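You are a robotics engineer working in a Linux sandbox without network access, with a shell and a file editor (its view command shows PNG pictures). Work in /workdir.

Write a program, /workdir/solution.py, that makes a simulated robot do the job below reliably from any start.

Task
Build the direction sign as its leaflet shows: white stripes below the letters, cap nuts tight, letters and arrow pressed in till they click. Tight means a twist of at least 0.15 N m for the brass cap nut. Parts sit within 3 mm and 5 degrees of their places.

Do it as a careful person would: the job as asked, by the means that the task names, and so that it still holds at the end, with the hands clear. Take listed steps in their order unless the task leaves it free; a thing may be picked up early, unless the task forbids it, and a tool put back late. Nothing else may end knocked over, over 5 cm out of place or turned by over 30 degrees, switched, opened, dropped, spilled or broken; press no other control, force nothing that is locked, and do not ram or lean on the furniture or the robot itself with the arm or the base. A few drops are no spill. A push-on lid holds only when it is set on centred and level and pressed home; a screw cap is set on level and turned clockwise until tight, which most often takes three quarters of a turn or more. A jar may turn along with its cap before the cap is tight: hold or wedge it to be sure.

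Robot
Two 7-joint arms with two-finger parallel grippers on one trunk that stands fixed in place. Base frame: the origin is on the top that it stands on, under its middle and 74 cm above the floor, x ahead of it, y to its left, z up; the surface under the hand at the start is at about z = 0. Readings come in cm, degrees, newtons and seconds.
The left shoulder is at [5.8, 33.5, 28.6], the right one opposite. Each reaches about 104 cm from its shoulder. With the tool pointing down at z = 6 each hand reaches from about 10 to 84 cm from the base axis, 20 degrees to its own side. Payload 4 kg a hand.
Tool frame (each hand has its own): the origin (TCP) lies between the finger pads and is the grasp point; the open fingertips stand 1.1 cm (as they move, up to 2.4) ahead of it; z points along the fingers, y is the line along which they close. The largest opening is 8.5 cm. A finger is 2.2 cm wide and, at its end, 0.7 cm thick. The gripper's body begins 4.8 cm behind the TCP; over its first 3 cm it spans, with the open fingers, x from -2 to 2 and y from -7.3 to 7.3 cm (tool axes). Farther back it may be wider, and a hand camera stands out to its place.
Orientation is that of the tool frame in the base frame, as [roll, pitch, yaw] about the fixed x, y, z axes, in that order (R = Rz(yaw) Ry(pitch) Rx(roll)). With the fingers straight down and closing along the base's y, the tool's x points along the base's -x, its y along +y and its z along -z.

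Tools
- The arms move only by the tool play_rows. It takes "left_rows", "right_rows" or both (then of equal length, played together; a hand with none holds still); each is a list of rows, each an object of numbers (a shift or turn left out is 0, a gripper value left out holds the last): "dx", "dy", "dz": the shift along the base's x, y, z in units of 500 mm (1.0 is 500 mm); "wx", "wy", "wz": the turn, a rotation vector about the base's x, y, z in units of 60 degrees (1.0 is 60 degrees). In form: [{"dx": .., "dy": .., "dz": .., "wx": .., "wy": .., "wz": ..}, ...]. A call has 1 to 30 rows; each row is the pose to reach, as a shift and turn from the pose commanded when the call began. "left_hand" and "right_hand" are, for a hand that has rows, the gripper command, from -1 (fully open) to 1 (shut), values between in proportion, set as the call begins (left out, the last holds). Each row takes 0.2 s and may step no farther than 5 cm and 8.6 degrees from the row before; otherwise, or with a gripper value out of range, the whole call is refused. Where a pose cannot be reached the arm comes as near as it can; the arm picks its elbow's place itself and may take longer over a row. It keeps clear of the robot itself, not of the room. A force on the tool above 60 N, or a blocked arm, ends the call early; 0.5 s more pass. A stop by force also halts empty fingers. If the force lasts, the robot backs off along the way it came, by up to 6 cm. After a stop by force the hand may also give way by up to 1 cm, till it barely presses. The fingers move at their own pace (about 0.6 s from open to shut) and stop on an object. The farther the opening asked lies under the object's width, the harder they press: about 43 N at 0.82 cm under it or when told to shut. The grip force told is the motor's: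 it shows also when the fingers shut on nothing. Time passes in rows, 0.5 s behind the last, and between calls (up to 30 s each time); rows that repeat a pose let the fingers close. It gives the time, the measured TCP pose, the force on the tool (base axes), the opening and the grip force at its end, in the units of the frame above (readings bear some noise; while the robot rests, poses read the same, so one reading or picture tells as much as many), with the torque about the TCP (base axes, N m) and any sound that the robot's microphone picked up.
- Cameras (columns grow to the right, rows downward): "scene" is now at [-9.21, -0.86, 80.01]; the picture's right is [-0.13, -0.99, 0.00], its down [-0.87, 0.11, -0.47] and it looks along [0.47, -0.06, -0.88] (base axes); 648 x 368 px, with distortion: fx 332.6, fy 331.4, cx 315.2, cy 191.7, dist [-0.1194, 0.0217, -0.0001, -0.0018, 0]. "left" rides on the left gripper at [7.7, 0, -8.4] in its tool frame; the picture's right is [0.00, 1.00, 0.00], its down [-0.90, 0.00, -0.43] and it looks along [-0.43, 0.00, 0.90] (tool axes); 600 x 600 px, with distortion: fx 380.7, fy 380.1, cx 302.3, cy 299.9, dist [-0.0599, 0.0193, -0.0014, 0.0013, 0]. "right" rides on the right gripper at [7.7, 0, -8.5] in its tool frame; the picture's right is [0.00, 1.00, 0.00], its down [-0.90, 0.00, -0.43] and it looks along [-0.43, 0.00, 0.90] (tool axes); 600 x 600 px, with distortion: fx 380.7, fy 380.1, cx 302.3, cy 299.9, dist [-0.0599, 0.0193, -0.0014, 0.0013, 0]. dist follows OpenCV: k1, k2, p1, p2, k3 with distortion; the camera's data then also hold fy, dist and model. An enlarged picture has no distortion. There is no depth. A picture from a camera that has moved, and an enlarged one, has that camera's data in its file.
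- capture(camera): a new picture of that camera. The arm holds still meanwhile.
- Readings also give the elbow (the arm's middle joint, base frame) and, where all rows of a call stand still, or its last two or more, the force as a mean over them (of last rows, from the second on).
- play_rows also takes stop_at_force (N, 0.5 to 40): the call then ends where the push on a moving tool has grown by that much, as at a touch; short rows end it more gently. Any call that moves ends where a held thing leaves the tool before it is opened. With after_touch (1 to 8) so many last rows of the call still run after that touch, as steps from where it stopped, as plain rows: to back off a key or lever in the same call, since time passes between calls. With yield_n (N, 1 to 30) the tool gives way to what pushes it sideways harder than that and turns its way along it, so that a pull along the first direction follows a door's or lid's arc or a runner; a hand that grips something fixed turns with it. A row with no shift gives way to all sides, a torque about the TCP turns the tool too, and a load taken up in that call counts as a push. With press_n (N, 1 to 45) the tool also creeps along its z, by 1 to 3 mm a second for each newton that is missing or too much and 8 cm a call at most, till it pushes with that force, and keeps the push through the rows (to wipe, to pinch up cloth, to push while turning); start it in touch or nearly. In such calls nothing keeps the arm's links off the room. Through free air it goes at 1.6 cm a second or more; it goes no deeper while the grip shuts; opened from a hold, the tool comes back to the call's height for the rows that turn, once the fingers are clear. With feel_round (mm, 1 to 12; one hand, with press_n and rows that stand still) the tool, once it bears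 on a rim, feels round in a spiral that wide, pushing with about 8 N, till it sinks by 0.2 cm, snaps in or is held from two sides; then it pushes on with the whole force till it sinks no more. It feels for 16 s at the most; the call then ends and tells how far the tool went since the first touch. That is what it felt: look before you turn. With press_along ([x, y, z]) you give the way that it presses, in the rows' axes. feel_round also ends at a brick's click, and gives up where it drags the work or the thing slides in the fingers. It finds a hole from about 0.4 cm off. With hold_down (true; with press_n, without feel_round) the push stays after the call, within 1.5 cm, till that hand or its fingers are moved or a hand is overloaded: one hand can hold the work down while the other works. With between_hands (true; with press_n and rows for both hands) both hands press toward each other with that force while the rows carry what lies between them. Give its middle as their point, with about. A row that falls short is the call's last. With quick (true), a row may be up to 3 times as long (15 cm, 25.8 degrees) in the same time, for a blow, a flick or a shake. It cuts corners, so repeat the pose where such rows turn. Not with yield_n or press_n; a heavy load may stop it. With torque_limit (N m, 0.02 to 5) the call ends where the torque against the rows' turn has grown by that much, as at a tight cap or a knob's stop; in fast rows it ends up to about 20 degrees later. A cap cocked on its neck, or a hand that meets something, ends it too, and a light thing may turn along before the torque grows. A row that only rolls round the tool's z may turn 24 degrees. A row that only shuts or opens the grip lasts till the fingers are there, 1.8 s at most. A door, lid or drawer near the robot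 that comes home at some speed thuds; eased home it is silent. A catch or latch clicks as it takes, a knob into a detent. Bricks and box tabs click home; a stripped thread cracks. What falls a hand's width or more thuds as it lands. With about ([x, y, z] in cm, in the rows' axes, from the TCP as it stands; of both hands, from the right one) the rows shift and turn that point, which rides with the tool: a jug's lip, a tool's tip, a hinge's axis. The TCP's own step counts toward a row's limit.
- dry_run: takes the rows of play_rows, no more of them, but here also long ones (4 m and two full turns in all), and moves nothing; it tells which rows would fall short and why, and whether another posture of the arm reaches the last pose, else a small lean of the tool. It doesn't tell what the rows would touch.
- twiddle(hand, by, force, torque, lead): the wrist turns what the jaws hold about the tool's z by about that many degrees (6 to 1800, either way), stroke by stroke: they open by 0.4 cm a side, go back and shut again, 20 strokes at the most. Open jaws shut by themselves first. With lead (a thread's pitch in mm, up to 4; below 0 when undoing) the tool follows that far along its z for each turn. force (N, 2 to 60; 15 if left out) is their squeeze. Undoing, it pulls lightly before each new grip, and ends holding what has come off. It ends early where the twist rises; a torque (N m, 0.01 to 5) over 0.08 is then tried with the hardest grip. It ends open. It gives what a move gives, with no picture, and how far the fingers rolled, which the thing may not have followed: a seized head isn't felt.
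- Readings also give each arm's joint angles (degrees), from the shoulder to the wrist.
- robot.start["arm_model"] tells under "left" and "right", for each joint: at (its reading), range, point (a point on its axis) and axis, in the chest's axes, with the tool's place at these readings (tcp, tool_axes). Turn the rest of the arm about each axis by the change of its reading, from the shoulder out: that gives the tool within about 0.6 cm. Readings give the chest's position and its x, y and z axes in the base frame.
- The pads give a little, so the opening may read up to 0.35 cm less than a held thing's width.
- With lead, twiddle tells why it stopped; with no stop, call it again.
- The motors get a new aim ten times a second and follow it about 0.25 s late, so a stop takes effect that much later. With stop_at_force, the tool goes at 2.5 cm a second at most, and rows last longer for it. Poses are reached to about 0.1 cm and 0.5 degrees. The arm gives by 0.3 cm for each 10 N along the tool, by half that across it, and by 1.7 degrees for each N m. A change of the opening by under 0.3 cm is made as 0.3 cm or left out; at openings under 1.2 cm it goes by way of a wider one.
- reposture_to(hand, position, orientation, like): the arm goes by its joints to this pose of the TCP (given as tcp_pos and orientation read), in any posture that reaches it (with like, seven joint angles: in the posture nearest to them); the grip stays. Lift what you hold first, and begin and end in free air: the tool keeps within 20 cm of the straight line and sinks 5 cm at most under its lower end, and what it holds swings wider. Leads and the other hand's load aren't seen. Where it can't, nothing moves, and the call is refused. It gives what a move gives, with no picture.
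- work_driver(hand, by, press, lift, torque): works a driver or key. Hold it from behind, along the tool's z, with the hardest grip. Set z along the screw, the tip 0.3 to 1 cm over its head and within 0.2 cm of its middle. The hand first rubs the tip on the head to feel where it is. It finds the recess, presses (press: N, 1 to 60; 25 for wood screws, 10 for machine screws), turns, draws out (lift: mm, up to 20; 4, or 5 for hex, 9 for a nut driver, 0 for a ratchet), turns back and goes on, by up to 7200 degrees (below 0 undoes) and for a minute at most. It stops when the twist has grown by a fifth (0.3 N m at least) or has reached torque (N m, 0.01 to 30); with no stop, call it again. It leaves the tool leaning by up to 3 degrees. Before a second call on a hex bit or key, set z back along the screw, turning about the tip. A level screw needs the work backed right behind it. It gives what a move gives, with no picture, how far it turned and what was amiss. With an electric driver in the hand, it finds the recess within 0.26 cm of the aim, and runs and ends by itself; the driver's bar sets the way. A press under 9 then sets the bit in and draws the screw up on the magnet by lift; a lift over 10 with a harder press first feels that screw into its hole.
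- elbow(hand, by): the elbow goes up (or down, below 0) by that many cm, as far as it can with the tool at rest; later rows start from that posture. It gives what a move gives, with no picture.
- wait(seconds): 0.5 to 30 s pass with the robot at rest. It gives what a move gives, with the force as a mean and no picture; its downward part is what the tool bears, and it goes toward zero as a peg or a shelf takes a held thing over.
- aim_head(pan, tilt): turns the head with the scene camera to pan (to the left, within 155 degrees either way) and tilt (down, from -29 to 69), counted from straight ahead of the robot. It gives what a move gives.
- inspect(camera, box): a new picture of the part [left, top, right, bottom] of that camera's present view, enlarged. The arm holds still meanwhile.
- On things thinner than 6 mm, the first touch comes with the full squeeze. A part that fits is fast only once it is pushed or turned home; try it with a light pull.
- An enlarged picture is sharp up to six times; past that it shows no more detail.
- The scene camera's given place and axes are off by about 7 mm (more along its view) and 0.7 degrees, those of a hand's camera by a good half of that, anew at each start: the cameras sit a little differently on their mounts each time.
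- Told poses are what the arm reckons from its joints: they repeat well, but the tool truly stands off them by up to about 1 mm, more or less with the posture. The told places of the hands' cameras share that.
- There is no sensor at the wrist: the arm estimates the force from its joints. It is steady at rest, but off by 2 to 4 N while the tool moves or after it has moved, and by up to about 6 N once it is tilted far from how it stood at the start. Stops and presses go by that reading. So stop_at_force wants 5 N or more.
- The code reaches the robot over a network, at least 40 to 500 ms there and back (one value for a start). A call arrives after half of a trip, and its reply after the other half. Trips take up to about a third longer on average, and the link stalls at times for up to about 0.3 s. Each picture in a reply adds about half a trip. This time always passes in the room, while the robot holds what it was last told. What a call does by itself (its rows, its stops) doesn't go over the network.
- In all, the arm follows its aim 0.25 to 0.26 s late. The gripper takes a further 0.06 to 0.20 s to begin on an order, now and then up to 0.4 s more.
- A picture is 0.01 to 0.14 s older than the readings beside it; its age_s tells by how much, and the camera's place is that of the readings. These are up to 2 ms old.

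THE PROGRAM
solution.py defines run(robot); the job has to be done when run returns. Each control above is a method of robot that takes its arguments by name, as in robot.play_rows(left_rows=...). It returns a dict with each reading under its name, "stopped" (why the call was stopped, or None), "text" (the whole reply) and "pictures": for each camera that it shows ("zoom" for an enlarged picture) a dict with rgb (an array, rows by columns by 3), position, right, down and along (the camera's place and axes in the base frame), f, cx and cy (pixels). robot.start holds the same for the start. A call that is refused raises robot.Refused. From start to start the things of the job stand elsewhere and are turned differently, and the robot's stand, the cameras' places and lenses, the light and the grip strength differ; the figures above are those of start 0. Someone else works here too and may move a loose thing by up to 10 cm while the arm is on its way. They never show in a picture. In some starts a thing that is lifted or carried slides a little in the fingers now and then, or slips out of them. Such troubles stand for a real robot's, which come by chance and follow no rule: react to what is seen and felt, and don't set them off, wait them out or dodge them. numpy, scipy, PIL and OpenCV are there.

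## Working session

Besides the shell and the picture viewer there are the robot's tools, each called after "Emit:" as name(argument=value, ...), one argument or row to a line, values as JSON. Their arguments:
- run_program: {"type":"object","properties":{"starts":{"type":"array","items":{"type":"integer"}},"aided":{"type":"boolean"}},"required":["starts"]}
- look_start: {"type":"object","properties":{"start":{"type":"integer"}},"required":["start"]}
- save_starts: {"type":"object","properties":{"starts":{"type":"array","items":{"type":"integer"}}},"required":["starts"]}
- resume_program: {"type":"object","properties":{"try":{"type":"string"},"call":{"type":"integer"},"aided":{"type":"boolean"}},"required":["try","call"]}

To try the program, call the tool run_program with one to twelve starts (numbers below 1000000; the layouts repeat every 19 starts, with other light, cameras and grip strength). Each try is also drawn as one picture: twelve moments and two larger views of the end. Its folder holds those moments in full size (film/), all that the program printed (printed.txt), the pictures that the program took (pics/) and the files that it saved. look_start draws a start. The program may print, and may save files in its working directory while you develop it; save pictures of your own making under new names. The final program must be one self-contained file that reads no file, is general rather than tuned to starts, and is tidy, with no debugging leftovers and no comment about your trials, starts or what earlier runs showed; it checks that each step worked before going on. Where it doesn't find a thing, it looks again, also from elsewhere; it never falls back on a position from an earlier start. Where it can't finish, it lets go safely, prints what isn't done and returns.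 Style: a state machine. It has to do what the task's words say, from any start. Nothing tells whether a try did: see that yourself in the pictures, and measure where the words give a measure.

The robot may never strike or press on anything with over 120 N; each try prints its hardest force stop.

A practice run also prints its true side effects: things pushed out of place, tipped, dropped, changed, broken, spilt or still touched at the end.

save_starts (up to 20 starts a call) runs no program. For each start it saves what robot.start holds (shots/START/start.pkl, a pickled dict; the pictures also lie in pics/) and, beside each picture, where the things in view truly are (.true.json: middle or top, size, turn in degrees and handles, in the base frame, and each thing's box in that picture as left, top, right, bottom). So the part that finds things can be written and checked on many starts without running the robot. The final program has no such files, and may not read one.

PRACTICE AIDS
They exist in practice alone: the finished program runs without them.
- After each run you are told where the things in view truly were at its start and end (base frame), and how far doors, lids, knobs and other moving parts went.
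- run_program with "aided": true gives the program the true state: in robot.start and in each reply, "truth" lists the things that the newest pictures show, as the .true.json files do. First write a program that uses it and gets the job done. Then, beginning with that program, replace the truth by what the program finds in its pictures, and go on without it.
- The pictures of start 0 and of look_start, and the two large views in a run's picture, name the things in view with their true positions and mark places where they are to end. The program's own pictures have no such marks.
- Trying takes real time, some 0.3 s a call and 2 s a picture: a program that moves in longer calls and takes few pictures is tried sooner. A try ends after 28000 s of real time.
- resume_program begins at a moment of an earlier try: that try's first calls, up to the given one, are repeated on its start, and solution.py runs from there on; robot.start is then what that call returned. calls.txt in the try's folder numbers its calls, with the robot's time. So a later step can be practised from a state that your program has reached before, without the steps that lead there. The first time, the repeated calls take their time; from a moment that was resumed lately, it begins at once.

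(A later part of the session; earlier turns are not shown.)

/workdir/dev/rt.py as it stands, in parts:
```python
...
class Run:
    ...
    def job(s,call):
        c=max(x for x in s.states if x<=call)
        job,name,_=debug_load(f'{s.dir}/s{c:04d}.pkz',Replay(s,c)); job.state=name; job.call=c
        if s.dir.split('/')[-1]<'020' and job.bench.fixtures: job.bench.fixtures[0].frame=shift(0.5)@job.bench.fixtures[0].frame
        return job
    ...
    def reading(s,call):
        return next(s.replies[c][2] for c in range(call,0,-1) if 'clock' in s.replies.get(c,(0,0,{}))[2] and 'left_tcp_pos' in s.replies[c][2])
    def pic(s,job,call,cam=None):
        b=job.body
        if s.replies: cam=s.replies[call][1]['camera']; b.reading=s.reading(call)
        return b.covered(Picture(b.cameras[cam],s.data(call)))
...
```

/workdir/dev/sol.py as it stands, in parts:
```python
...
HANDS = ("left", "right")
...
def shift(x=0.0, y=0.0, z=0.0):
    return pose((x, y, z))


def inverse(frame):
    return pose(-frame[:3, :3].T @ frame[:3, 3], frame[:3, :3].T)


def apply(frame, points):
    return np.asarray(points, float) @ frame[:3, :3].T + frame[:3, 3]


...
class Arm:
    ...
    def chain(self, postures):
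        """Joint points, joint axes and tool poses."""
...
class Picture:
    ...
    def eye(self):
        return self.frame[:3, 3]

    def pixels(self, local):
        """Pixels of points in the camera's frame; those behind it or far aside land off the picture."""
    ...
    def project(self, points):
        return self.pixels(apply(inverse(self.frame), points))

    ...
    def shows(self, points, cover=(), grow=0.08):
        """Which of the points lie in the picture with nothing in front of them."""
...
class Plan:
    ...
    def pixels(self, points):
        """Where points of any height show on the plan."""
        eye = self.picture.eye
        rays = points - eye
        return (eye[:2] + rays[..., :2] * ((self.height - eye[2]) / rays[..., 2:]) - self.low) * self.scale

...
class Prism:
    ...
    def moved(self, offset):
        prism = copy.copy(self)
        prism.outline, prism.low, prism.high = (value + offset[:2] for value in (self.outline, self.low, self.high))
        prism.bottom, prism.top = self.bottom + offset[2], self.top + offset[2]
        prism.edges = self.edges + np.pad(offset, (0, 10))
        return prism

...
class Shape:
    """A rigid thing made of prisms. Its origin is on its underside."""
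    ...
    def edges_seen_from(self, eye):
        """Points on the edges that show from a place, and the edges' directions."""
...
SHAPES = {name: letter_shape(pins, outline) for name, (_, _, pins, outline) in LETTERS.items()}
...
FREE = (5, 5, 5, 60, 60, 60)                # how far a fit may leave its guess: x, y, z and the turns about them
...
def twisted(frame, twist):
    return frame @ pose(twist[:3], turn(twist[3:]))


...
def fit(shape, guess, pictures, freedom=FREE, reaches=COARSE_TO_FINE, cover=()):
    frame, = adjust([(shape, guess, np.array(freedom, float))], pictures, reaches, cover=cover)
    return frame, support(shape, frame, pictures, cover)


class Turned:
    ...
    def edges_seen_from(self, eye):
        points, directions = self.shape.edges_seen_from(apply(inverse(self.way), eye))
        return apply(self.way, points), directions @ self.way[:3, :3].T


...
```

```bash
cd /workdir && cat src/30_body.py
```

```text
# ---------------------------------------------------------------- the room

LEAFLET_WIDTH, LEAFLET_TOP = 42.0, (13.9, 26.2)        # its top edge is so far behind and above its foot
TRAVEL_FLOOR = 5.4          # fingertips and loads travel above this height, clear of studs and nuts
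DRAWN_IN = np.array([0, 8, 0, 118, 0, 54, 0.0])        # a posture with the hand close to the shoulder
ARM_GIVE = 0.037            # cm for each newton along the tool


class Trouble(Exception):
    """A step did not work."""


class NoWay(Trouble):
    """The arm has not moved, as it finds no way to where it should go."""


class Room:
    """What the arms have to keep away from, as far as it has been seen."""

    def __init__(self):
        self.table = None       # lowest and highest x and y; walls stand at the far and the right edge
        self.leaflet = None     # frame in the middle of its foot, x pointing away from the reader

    def on_table(self, points, margin=0.0):
        low, high = self.table
        return ((points[..., :2] > low + margin) & (points[..., :2] < high - margin)).all(axis=-1)

    def gap(self, points):
        """Distance of points from the walls and the leaflet, less a margin."""
        gaps = np.full(points.shape[:-1], 100.0)
        if self.table is not None:
            low, high = self.table
            gaps = np.minimum(high[0] - points[..., 0], points[..., 1] - low[1]) - 2.0
        if self.leaflet is not None:
            x, y, z = np.moveaxis(apply(inverse(self.leaflet), points), -1, 0)
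            sine, cosine = unit(LEAFLET_TOP)
            front = np.maximum(z * sine - x * cosine, z - LEAFLET_TOP[1] - 1)
            beside = np.abs(y) - LEAFLET_WIDTH / 2
            outside = np.hypot(np.maximum(front, 0), np.maximum(beside, 0))
            gaps = np.minimum(gaps, outside + np.minimum(np.maximum(front, beside), 0) - 0.8)
        return gaps


# ---------------------------------------------------------------- moving

def sphere_gaps(centres, radii, others):
    spans = np.linalg.norm(centres[:, :, None] - others[..., None, :, :3], axis=-1)
    return (spans - radii[:, None] - others[..., None, :, 3]).min(axis=(1, 2))


def subdivide(start, poses, step=4.8):
    """Poses from start through the given ones, no farther apart than a row may be."""
    rows = []
    for target in poses:
        offset, twist = target[:3, 3] - start[:3, 3], turn_vector(target[:3, :3] @ start[:3, :3].T)
        count = max(1, math.ceil(max(np.linalg.norm(offset) / step, np.linalg.norm(twist) / 8.3)))
        rows += [pose(start[:3, 3] + offset * k / count, turn(twist * k / count) @ start[:3, :3])
                 for k in range(1, count + 1)]
        start = target
    return rows


class Body:
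    """The robot: its readings, safe movements and pictures. One arm works while the other is parked."""

    def __init__(self, robot):
        self.robot = robot
        self.reading = robot.start
        self.tools = {hand: tool_pose(robot.start, hand) for hand in HANDS}
        self.aims = dict(self.tools)        # the commanded poses, which rows refer to
        self.arms = {hand: Arm(hand, robot.start) for hand in HANDS}
        self.room = Room()
        self.parked = set()
        self.clicks = 0
        self.random = np.random.default_rng(0)
        self.cameras = {name: Camera(name, robot.start) for name in ("scene",) + HANDS}

    def tool(self, hand):
        return self.tools[hand]

    def posture(self, hand):
        return np.array(self.reading[hand + "_joint angles"])

    def opening(self, hand):
        return self.reading[hand + "_gripper_width"]

    def force(self, hand):
        return np.array(self.reading[hand + "_force"])

    def call(self, control, **arguments):
        try:
            self.reading = getattr(self.robot, control)(**arguments)
        except self.robot.Refused as refusal:
            raise NoWay(f"{control} was refused: {refusal}")
        self.tools = {hand: tool_pose(self.reading, hand) for hand in HANDS}
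        self.clicks += any(sound in str(self.reading.get("heard")) for sound in ("snap", "click"))
        if "hand" in arguments:
            self.aims[arguments["hand"]] = self.tools[arguments["hand"]]
        return self.reading

    def aim_head(self, pan, tilt):
        if np.abs(np.subtract(self.reading["head pan, tilt"], (pan, tilt))).max() > 0.5:
            self.call("aim_head", pan=pan, tilt=tilt)

    def parking(self, hand):
        return np.array([0, -25, 0, 75, 0, 108, np.clip(self.posture(hand)[6], -130, 130)], float)

    def clearance(self, hand, postures, floor=None, other_parked=True, opening=None):
        """For each posture, the room left to the table, the furniture and the robot itself."""
        arm = self.arms[hand]
        other = HANDS[hand == "left"]
        centres, radii = arm.spheres(postures, self.opening(hand) if opening is None else opening)
        others, other_radii = self.arms[other].spheres(
            self.parking(other) if other_parked and other not in self.parked else self.posture(other))
        robot = np.concatenate([MAST_SPHERES, self.arms[other].foot_spheres, np.c_[others[0], other_radii]])
        upper_arm = np.concatenate([centres[:, :4], np.broadcast_to(radii[:4, None], (len(centres), 4, 1))], axis=2)
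        links, hand_end = len(LINK_SPHERES), len(radii) - len(arm.load)
        gaps = [(self.room.gap(centres) - radii)[:, 1:].min(axis=1),
                (centres[:, :hand_end, 2] - radii[:hand_end]).min(axis=1),
                (centres[:, 1:links, 2] - radii[1:links]).min(axis=1) - TRAVEL_FLOOR,
                sphere_gaps(centres[:, 1:], radii[1:], robot) - 1.0,
                sphere_gaps(centres[:, links - 2:], radii[links - 2:], arm.foot_spheres) - 1.0,
                sphere_gaps(centres[:, links - 1:], radii[links - 1:], upper_arm) - 1.0]
        if floor is not None:
            tips = apply_each(arm.chain(postures)[2], (0, 0, 2.5))[:, 2]
            gaps += [tips - floor, (centres[:, links:, 2] - np.minimum(radii[links:], 1.5)).min(axis=1) - floor]
        return np.min(gaps, axis=0)

    def postures(self, hand, poses, floor=None, opening=None):
        """The postures at the first pose from which the hand gets to all of them, with their costs, the best first."""
        arm = self.arms[hand]
        postures, swivels = arm.postures_for(poses[0])
        costs, reached = np.abs(swivels) / 25, np.ones(len(postures), bool)
        later = postures
        for target in poses:
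            if not reached.any():
                return []
            later, there = arm.settle(later, target)
            clearance, room = self.clearance(hand, later, floor, opening=opening), arm.limit_room(later)
            floor = None
            reached &= there & (clearance > 0) & (room > 2)
            strain = np.maximum(12 - room, 0) / 4 + np.maximum(20 - later[:, 5], 0) / 10
            costs += (strain + np.maximum(1.5 - clearance, 0) / 2) / len(poses)
        return [(postures[k], costs[k]) for k in np.argsort(costs) if reached[k]]

    def reach(self, hand, poses, floor=None, opening=None):
        return next(iter(self.postures(hand, poses, floor, opening)), (None, math.inf))

    def play(self, hand, poses, opening=None, **options):
        """Plays tool poses as rows; returns why it stopped early, if it did."""
        for first in range(0, len(poses), 30):
            start, rows = self.aims[hand], []
            for target in poses[first:first + 30]:
                offset = (target[:3, 3] - start[:3, 3]) / 50
                twist = turn_vector(target[:3, :3] @ start[:3, :3].T) / 60
                rows.append(dict(zip(("dx", "dy", "dz", "wx", "wy", "wz"), map(float, (*offset, *twist)))))
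            if opening is not None:
                options[hand + "_hand"] = float(np.clip(1 - 2 * opening / FULL_OPENING, -1, 1))
            stopped = self.call("play_rows", **{hand + "_rows": rows}, **options)["stopped"]
            lag = twist_between(target, self.tool(hand))
            if "press_n" in options:
                self.aims[hand] = pose(-ARM_GIVE * self.force(hand)[2] * UP) @ self.tool(hand)
            elif stopped or np.linalg.norm(lag[:3]) > 2.5:
                self.aims[hand] = self.tool(hand)
            else:
                self.aims[hand] = twisted(target, 0.3 * lag)
            if stopped:
                return stopped
        return None

    def grip(self, hand, opening, rows=3):
        self.play(hand, [self.aims[hand]] * rows, opening)
        return self.opening(hand)

    def rest(self, hand):
        self.play(hand, [self.aims[hand]] * 2)

    def line(self, hand, *poses, step=4.0, opening=None, **options):
        """Moves straight through the poses; returns why it stopped early, if it did."""
        return self.play(hand, subdivide(self.aims[hand], poses, step), opening, **options)

    def move(self, hand, *poses, step=4.0, opening=None):
        """Moves straight through the poses, which have to be reached."""
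        stopped = self.line(hand, *poses, step=step, opening=opening)
        if not stopped and distance(self.tool(hand), poses[-1]) > 0.4:
            self.aims[hand] = self.tool(hand)
            stopped = self.line(hand, poses[-1], step=step)
        if stopped or distance(self.tool(hand), poses[-1]) > 0.6:
            raise Trouble(f"the {hand} hand fell short of its pose: {stopped or 'out of reach'}")

    def trim(self, hand, target, within=0.04):
        """Takes out what is left sideways between the tool and a pose that it has nearly reached."""
        for _ in range(4):
            left = (target - self.tool(hand))[:2, 3]
            DEBUG("trim", left.round(3), level=2)
            if np.linalg.norm(left) < within:
                break
            self.play(hand, [shift(*0.6 * left) @ self.aims[hand]] * 2)
            self.aims[hand] = target

    def can_follow(self, hand, poses, floor=None):
        postures = self.arms[hand].follow(self.posture(hand), subdivide(self.tool(hand), poses))
        return postures is not None and postures[:, 5].min() > 0 and self.clearance(hand, postures, floor, False).min() > 0

    def reposture(self, hand, posture, splits=3):
        """Goes to a posture by the joints; in shorter steps, if the robot refuses the whole one."""
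        target = self.arms[hand].chain(posture)[2][0]
        angles = Rotation.from_matrix(target[:3, :3]).as_euler("xyz", degrees=True)
        try:
            reply = self.call("reposture_to", hand=hand, position=target[:3, 3].tolist(),
                              orientation=angles.tolist(), like=posture.tolist())
        except NoWay:
            DEBUG("refused", splits, self.posture(hand).round(), posture.round())
            if not splits:
                raise
            self.reposture(hand, (self.posture(hand) + posture) / 2, splits - 1)
            return self.reposture(hand, posture, splits - 1)
        if reply["stopped"]:
            raise Trouble(f"the {hand} arm was stopped: {reply['stopped']}")

    @staticmethod
    def between(first, second, step=3.0):
        return np.linspace(first, second, 2 + int(np.abs(second - first).max() / step))

    def joint_path(self, hand, goal):
        """Postures to pass on a clear way to the goal posture."""
        start = self.posture(hand)
        least = min(0.0, *(self.clearance(hand, np.array([start, goal]), TRAVEL_FLOOR, False) - 0.1))

        def clear(first, second):
            return self.clearance(hand, self.between(first, second), TRAVEL_FLOOR, False).min() > least

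        if clear(start, goal):
            return [goal]
        raised = np.array([0, -8, 0, -4, 0, 12, 0.0])
        own = np.array([1, 0, 0, 0, 0, 0, 1])
        vias = [(start + goal) / 2 + k * raised for k in (0.5, 1, 2)]
        for end in (start, goal, (start + goal) / 2):
            vias += [end + k * raised for k in (0.5, 1.5)] + [own * end + DRAWN_IN + k * raised for k in (0, 1.5)]
        for _ in range(60):
            middle = start + (goal - start) * self.random.uniform(size=7)
            vias.append(middle + self.random.uniform(0, 2.5) * raised + self.random.normal(size=7) * (20, 6, 15, 8, 10, 6, 25))
        vias = np.array(vias)
        vias = vias[(self.arms[hand].limit_room(vias) > 3) & (self.clearance(hand, vias, TRAVEL_FLOOR, False) > 0.5)]
        lengths = np.linalg.norm(vias - start, axis=1) + np.linalg.norm(vias - goal, axis=1)
        leaving, arriving = [], []
        for via in vias[np.argsort(lengths)]:
            leaves, arrives = clear(start, via), clear(via, goal)
            if leaves and arrives:
                return [via, goal]
            leaving += [via] * bool(leaves)
            arriving += [via] * bool(arrives)
        for first in leaving[:8]:
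            for second in arriving[:8]:
                if clear(first, second):
                    return [first, second, goal]
        raise NoWay(f"there is no clear way for the {hand} arm")

    def go_to_posture(self, hand, goal, opening=None):
        """Follows a clear joint path: by rows where the arm keeps to it by itself, else by its joints."""
        arm = self.arms[hand]
        for via in self.joint_path(hand, goal):
            tools = arm.chain(self.between(self.posture(hand), via, 0.5))[2]
            poses = [self.tool(hand)]
            for tool, ahead in zip(tools, tools[1:]):
                if distance(poses[-1], ahead) > 4.7 or np.linalg.norm(turn_vector(inverse(poses[-1]) @ ahead)) > 8.2:
                    poses.append(tool)
            poses = poses[1:] + [tools[-1]]
            planned = self.clearance(hand, self.between(self.posture(hand), via), None, False).min()
            postures = arm.follow(self.posture(hand), poses)
            if (postures is not None and arm.limit_room(postures).min() > min(8, arm.limit_room(self.posture(hand)))
                    and (np.abs(postures[-1] - via) < (35, 35, 35, 35, 60, 35, 60)).all() and postures[:, 5].min() > 0
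                    and self.clearance(hand, postures, None, False).min() > min(planned - 0.2, 3.0)):
                stopped = self.line(hand, *poses, step=4.8, opening=opening)
                DEBUG("rows", hand, len(poses), "want", via.round(), "pred", postures[-1].round(), "got", self.posture(hand).round(), level=2)
                if stopped:
                    raise Trouble(f"the {hand} arm was stopped: {stopped}")
                if distance(self.tool(hand), poses[-1]) < 0.5:
                    continue
            DEBUG("reposture", hand, self.posture(hand).round(), via.round())
            self.reposture(hand, via)

    def raised(self, hand, tool):
        """The lowest pose straight above this one at which the hand and its load may travel."""
        spheres = np.concatenate([hand_spheres(self.opening(hand)), self.arms[hand].load, [(0, 0, 2.5, 0)]])
        lowest = (apply(tool, spheres[:, :3])[:, 2] - np.minimum(spheres[:, 3], 1.5)).min()
        return tool if lowest > TRAVEL_FLOOR else shift(z=TRAVEL_FLOOR + 0.5 - lowest) @ tool

    def rise(self, hand):
        above = self.raised(hand, self.tool(hand))
        if distance(above, self.tool(hand)) > 0.1:
            self.move(hand, above, step=2.5)

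    def park(self, hand):
        if hand not in self.parked:
            self.rise(hand)
            try:
                self.go_to_posture(hand, self.parking(hand))
            except NoWay:
                self.go_to_posture(hand, self.posture(hand) * (1, 0, 0, 0, 0, 0, 1) + DRAWN_IN)
                self.go_to_posture(hand, self.parking(hand))
            self.parked.add(hand)

    def travel(self, hand, target, then=(), opening=None):
        """Goes to a pose in free air, in a posture from which the poses in `then` can be reached."""
        self.park(HANDS[hand == "left"])
        self.parked.discard(hand)
        self.rise(hand)
        if opening is not None and opening < self.opening(hand) - 1:
            self.grip(hand, opening, 1)
        above = self.raised(hand, target)
        poses = [above, target, *then]
        near = distance(self.tool(hand), above) < 15
        if not (near and self.can_follow(hand, poses) and self.can_follow(hand, [above], TRAVEL_FLOOR - 0.5)):
            self.take_up_posture(hand, poses, opening)
        self.move(hand, above, target, opening=opening)

    def take_up_posture(self, hand, poses, opening):
        """Goes to the first of the poses in one of the postures that reach them all."""
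        for posture, _ in self.postures(hand, poses)[:4]:
            with contextlib.suppress(NoWay):
                self.go_to_posture(hand, posture, opening)
                if not self.can_follow(hand, poses):
                    self.reposture(hand, posture)
                return
        raise NoWay(f"the {hand} hand cannot get to its pose")

    def picture(self, name, box=None):
        """A picture, or an enlarged part of it, with what the robot and the leaflet cover in it."""
        if box is None:
            data = self.robot.capture(camera=name)["pictures"][name]
        else:
            data = self.robot.inspect(camera=name, box=[int(v) for v in box])["pictures"]["zoom"]
        picture = Picture(self.cameras[name], data)
        if name in HANDS:
            self.tools[name] = picture.told @ inverse(picture.camera.mount)
        return self.covered(picture)

    def foreseen(self, hand, tool, posture):
        """A stand-in for the picture that a hand camera would take with the other arm parked."""
        picture = copy.copy(self.cameras[hand].first)
        picture.told = tool @ self.cameras[hand].mount
        other = HANDS[hand == "left"]
        return self.covered(picture, {hand: posture, other: self.parking(other)}, tool)

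    def covered(self, picture, postures=None, tool=None):
        picture.cover, spheres = [], [MAST_SPHERES[MAST_SPHERES[:, 2] < 70]]
        for hand, arm in self.arms.items():
            posture = postures[hand] if postures else self.posture(hand)
            spheres += [arm.foot_spheres, arm.outline_spheres(posture, hand != picture.camera.name)]
        picture.spheres = np.concatenate(spheres)
        if self.room.leaflet is not None:
            picture.cover.append((SHAPES["leaflet"], self.room.leaflet @ spin(x=90)))
        if picture.camera.name in HANDS:
            tool = self.tool(picture.camera.name) if tool is None else tool
            opening = self.opening(picture.camera.name)
            picture.cover += [(SHAPES["finger"], tool @ spin(z=side) @ shift(0, opening / 2, finger_reach(opening)))
                              for side in (0, 180)] + [(SHAPES["palm"], tool)]
        return picture

    def view_of(self, hand, point, radius):
        """An enlarged picture of the ball round a point, from where the hand camera is."""
        return self.picture(hand, self.cameras[hand].box_round(self.tool(hand), point, radius))

    def viewpoint(self, hand, point, away, yaw, tilt=0.0):
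        """The tool pose from which the hand camera has a point clear of the fingers, so far away."""
        tool = pointing_down((0, 0, 0), yaw, tilt)
        return pose(point - apply(self.cameras[hand].on(tool), away * unit((0, -0.2, 1)))) @ tool
```

```bash
cd /workdir/dev && cat > q32.py <<'E'
from rt import *
import sys
def study(name,hand):
    r=Run(name); job=r.job(100); arm=job.body.arms[hand]
    cs=[c for c,(n,k,_) in r.replies.items() if n=='capture' and k['camera']==hand and c<r.states[1]-8][-13:]
    pics=[r.pic(job,c) for c in cs]; cam=job.body.cameras[hand]; c0=cam.correction.copy()
    if hand=='right':
        T={t['name'].split()[0]:t['centre'] for t in r.replies[cs[0]][2]['truth'] if 'slat' in t['name']}
        sh=Shape(SHAPES['green'].prisms[0],SHAPES['blue'].prisms[0].moved(np.array([0,-9.,0]))); F=shift(*T['green'][:2],1.6)
    else:
        sh=SHAPES['board']; F=job.bench.fixtures[0].frame; F=shift(*F[:2,3])
    obs=[]
    for c,p in zip(cs,pics):
        f,s=fit(sh,F,[p],FREE,(0.3,0.2,0.13,0.08,0.05,0.04,0.03,0.03))
        l,_=sh.edges_seen_from(apply(inverse(f),p.eye)); l=l[p.shows(apply(f,l))][::8]
        q=np.array(r.reading(c)[hand+'_joint angles'])
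        obs.append((p,l,p.project(apply(f,l)),q))
    def res(x,use):
        out=[]
        G=twisted(F,x[6:12]); C=twisted(np.eye(4),x[:6])
        for p,l,px,q in obs:
            t0,t1=arm.chain(np.array([q,q+use*x[12:19]]))[2]
            fr=t1@inverse(t0)@p.told@C
            out.append((p.pixels(apply(inverse(fr)@G,l))-px).ravel()/math.sqrt(len(l))/0.25)
        return np.concatenate(out+[x[6:12]/(3,3,.05,.05,.05,3),x[12:]/0.1])
    for use in (0,1):
        s=least_squares(res,np.zeros(19),args=(use,))
        print(name[4:],hand,'joints' if use else 'plain ','rms px',round(0.25*np.sqrt(np.sum(s.fun[:-13]**2)/len(obs)),2),s.x[:6].round(2),s.x[6:9].round(2),s.x[12:].round(2) if use else '')
for a in sys.argv[1:]:
    for hand in HANDS: study(a,hand)
E
python3 q32.py 022_start8 022_start4 022_start13 021_start16 022_start3 022_start6
```

```text
start8 left plain  rms px 0.26 [ 0.17 -0.19  0.48 -0.6  -0.04 -0.06] [-0.  0. -0.] 
start8 left joints rms px 0.23 [ 0.17 -0.19  0.47 -0.59 -0.04 -0.1 ] [-0.    0.01  0.  ] [ 0.    0.01 -0.01 -0.01  0.02  0.01 -0.  ]
start8 right plain  rms px 1.29 [-0.49  0.08 -0.35  0.34 -0.08 -0.7 ] [ 0.02 -0.01  0.  ] 
start8 right joints rms px 0.26 [-0.45  0.07 -0.38  0.27 -0.14 -0.33] [-0.04  0.04 -0.04] [-0.    0.03 -0.2   0.12  0.24 -0.09  0.  ]
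start4 left plain  rms px 0.45 [ 0.2  -0.14  0.67  0.27  0.1  -0.08] [ 0.01 -0.   -0.04] 
start4 left joints rms px 0.36 [ 0.2  -0.16  0.64  0.19  0.1  -0.13] [0.02 0.04 0.01] [ 0.    0.02  0.08 -0.05  0.02  0.08 -0.  ]
start4 right plain  rms px 0.35 [ 0.25 -0.02 -0.86 -0.28  0.11  0.14] [-0.08 -0.03 -0.03] 
start4 right joints rms px 0.29 [ 0.24 -0.01 -0.87 -0.28  0.12  0.1 ] [-0.08  0.02 -0.02] [-0.    0.02 -0.09  0.01 -0.02 -0.01  0.  ]Traceback (most recent call last):
  File "/workdir/dev/q32.py", line 30, in <module>
    for hand in HANDS: study(a,hand)
                       ~~~~~^^^^^^^^
  File "/workdir/dev/q32.py", line 11, in study
    sh=SHAPES['board']; F=job.bench.fixtures[0].frame; F=shift(*F[:2,3])
                          ~~~~~~~~~~~~~~~~~~^^^
IndexError: list index out of range
```

```bash
cd /workdir && cat src/00_debug.py | sed -n 1,77p; cat dev/ed.py; sed -n 100,143p src/20_arm.py | head -50; grep -n "def " src/10_geometry.py
```

```text
import pickle, time, os
np.set_printoptions(precision=3, suppress=True, linewidth=200, legacy="1.25")
DEBUG_LEVEL = 1
DEBUG_STATE = {"calls": 0, "clock": 0.0, "file": None, "t0": time.time(), "truth": None}
def DEBUG(*a, level=1):
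    f = DEBUG_STATE["file"]
    if f is None:
        if level <= DEBUG_LEVEL: print(*a)
    else:
        print(f"{'  ' * (level - 1)}[{DEBUG_STATE['calls']} {DEBUG_STATE['clock']:.0f}s]", *a, file=f, flush=True)
def DEBUG_PIC(name, picture, items=(), cover=()):
    if DEBUG_STATE["file"] is None: return
    im = picture.rgb.copy()
    for sh, T in items:
        e = Edges(picture, sh, T, 0.03, cover); s = e.match(T)[2]
        for (u, v), w in zip(e.pixels, s): cv2.circle(im, (int(u * 16), int(v * 16)), 20, (0, 200, 0) if w > .5 else (255, 0, 0), -1, cv2.LINE_AA, 4)
    cv2.imwrite(f"d{DEBUG_STATE['calls']:04d}_{name}.jpg", im[:, :, ::-1])
class DebugRobot:
    def __init__(self, robot):
        self.real, self.start, self.Refused = robot, robot.start, robot.Refused
        DEBUG_STATE["file"] = open("log.txt", "w"); DEBUG_STATE["truth"] = robot.start.get("truth")
    def __getattr__(self, name):
        f = getattr(self.real, name)
        def g(**k):
            DEBUG_STATE["calls"] += 1
            r = f(**k)
            with open("replies.pkl", "ab") as out:
                pickle.dump((DEBUG_STATE["calls"], name, k, {a: ({n: {x: y for x, y in p.items() if x != "rgb"} for n, p in b.items()} if a == "pictures" else b) for a, b in r.items()}), out)
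            DEBUG_STATE["clock"] = r.get("clock", DEBUG_STATE["clock"]); DEBUG_STATE["truth"] = r.get("truth", DEBUG_STATE["truth"])
            if name not in ("capture", "inspect") and any(not l.startswith(("left_", "right_", "chest", "head", "clock", "truth", "left joints", "right joints", "stops so far")) for l in r["text"].split("\n") if l): DEBUG("   >", name, [l.replace("the force on the tool changed by as much as was asked; the commanded pose now lies on the row's line, as far along as the tool got", "touch") for l in r["text"].split("\n") if not l.startswith(("left_", "right_", "chest", "head", "clock", "truth", "left joints", "right joints"))])
            return r
        return g
DEBUG_RESUME = None      # (run folder, call)
DEBUG_STOP = None        # function(job, state) -> True to end the run
class DebugEnd(BaseException): pass
def debug_ids():
    ids = {("shape", k): v for k, v in SHAPES.items()}
    ids.update({("pinch", k, i): p for k, ps in PINCHES.items() for i, p in enumerate(ps)})
    return ids
def debug_dump(obj, path):
    back = {id(v): k for k, v in debug_ids().items()}
    class P(pickle.Pickler):
        def persistent_id(self, o): return ("robot",) if isinstance(o, DebugRobot) else back.get(id(o))
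        def reducer_override(self, o):
            if isinstance(o, Picture): o.smoothed = {}
            return NotImplemented
    import gzip
    with gzip.open(path, "wb", 1) as f: P(f).dump(obj)
def debug_load(path, robot=None):
    ids = debug_ids(); ids[("robot",)] = robot
    class U(pickle.Unpickler):
        def persistent_load(self, k): return ids[tuple(k)]
        def find_class(self, m, n): return globals()[n] if n in globals() and not m.startswith(("numpy", "builtins", "copy", "scipy")) else super().find_class(m, n)
    import gzip
    with gzip.open(path, "rb") as f: return U(f).load()
def DEBUG_STEP(job, state):
    DEBUG("==", state.__name__, job.part.kind if job.part else "", job.hand, f"cpu {time.process_time():.0f}")
    if DEBUG_STATE["file"] is not None:
        import sys
        sys.modules.setdefault(Job.__module__, type(sys)(Job.__module__)).__dict__.update({k: v for k, v in globals().items() if isinstance(v, type)})
        debug_dump((job, state.__name__, DEBUG_STATE["calls"]), f"s{DEBUG_STATE['calls']:04d}.pkz")
    if DEBUG_STOP and DEBUG_STOP(job, state): raise DebugEnd()
def DEBUG_RUN(robot, job):
    import traceback
    try:
        if DEBUG_RESUME:
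            job, name, DEBUG_STATE["calls"] = debug_load(f"/workdir/runs/{DEBUG_RESUME[0]}/s{DEBUG_RESUME[1]:04d}.pkz", robot)
            job.body.tools = {h: tool_pose(job.body.reading, h) for h in HANDS}
            if not hasattr(job.body, "aims"): job.body.aims = dict(job.body.tools)
            job.run(getattr(job, DEBUG_RESUME[2] if len(DEBUG_RESUME) > 2 else name))
        else:
            job.run(job.set_up)
    except DebugEnd: pass
    except Exception:
        DEBUG(traceback.format_exc()); print("CRASH", traceback.format_exc()[-300:])
    print("end at call", DEBUG_STATE["calls"], "clock", DEBUG_STATE["clock"], "cpu", round(time.process_time()), "MB", __import__("resource").getrusage(0).ru_maxrss // 1024)
def sub(path, old, new, count=1):
    path='/workdir/src/'+path; s=open(path).read(); assert old in s, (path, old); open(path,'w').write(s.replace(old,new,count))
def between(path, a, b, new):
    "replace from a up to (not including) b"
    path='/workdir/src/'+path; s=open(path).read(); i=s.index(a); j=s.index(b,i+1) if b else len(s); open(path,'w').write(s[:i]+new+s[j:])
        postures = []
        for target in poses:
            (posture,), (reached,) = self.settle(posture, target)
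            if not reached or self.limit_room(posture) < 1.5:
                return None
            postures.append(posture)
        return np.array(postures)

    def limit_room(self, postures):
        return np.minimum(postures - self.limits[:, 0], self.limits[:, 1] - postures).min(axis=-1)

    def span(self, target):
        """The line from the shoulder to the wrist at a tool pose, if the arm can span it."""
        line = target[:3, 3] - self.hand_length * target[:3, 2] - self.shoulder
        return line if 23.5 < np.linalg.norm(line) < self.upper + self.fore - 0.25 else None

    def postures_for(self, target):
        """Postures that reach a tool pose, with the elbow's swivel from its highest place."""
        line = self.span(target)
        if line is None:
            return np.zeros((0, 7)), np.zeros(0)
        line, span = unit(line), np.linalg.norm(line)
        swivels = np.array([0, 12, -12, 25, -25, 40, -40, 55, -55, 70, -70], float)
        up = unit(np.array([0, 0, 1.0]) - line[2] * line)
        out = np.cos(np.radians(swivels))[:, None] * up + np.sin(np.radians(swivels))[:, None] * np.cross(line, up)
        rise = math.acos((self.upper ** 2 + span ** 2 - self.fore ** 2) / (2 * self.upper * span))
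        bend = 180 - math.degrees(math.acos((self.upper ** 2 + self.fore ** 2 - span ** 2) / (2 * self.upper * self.fore)))
        upper, hinge = math.cos(rise) * line + math.sin(rise) * out, np.cross(out, line)
        elbow = np.stack([np.cross(hinge, upper), hinge, upper], axis=2)
        wrist = (elbow @ turn((0, bend, 0))).transpose(0, 2, 1) @ target[:3, :3] @ turn((0, 0, 180))
        guesses = np.c_[self.euler(elbow), np.full(len(swivels), bend), self.euler(wrist)]
        behind = np.abs(guesses[:, 2]) > 95
        guesses[behind, :3] = guesses[behind, :3] * (1, -1, 1) + (180, 0, 180)
        postures, reached = self.settle((guesses * self.signs + 180) % 360 - 180, target)
        keep = reached & (self.limit_room(postures) > 2)
        return postures[keep], swivels[keep]

    @staticmethod
    def euler(matrices):
        """Angles about z, y, z."""
        return np.degrees(np.c_[np.arctan2(matrices[:, 1, 2], matrices[:, 0, 2]),
                                np.arccos(np.clip(matrices[:, 2, 2], -1, 1)),
                                np.arctan2(matrices[:, 2, 1], -matrices[:, 2, 0])])

21:def turn(vector):
26:def turn_vector(matrix):
30:def pose(position=(0, 0, 0), rotation=None):
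38:def spin(x=0.0, y=0.0, z=0.0):
42:def shift(x=0.0, y=0.0, z=0.0):
46:def inverse(frame):
50:def apply(frame, points):
54:def unit(vectors):
59:def heading(frame):
63:def angle_between(a, b):
67:def distance(a, b):
71:def ramp(values, zero, one):
75:def box_gap(points, low, high):
81:def pointing_down(position, yaw=0.0, tilt=0.0):
87:def yaw_of(tool):
91:def apply_each(frames, point):
95:def tool_pose(reading, hand):
```

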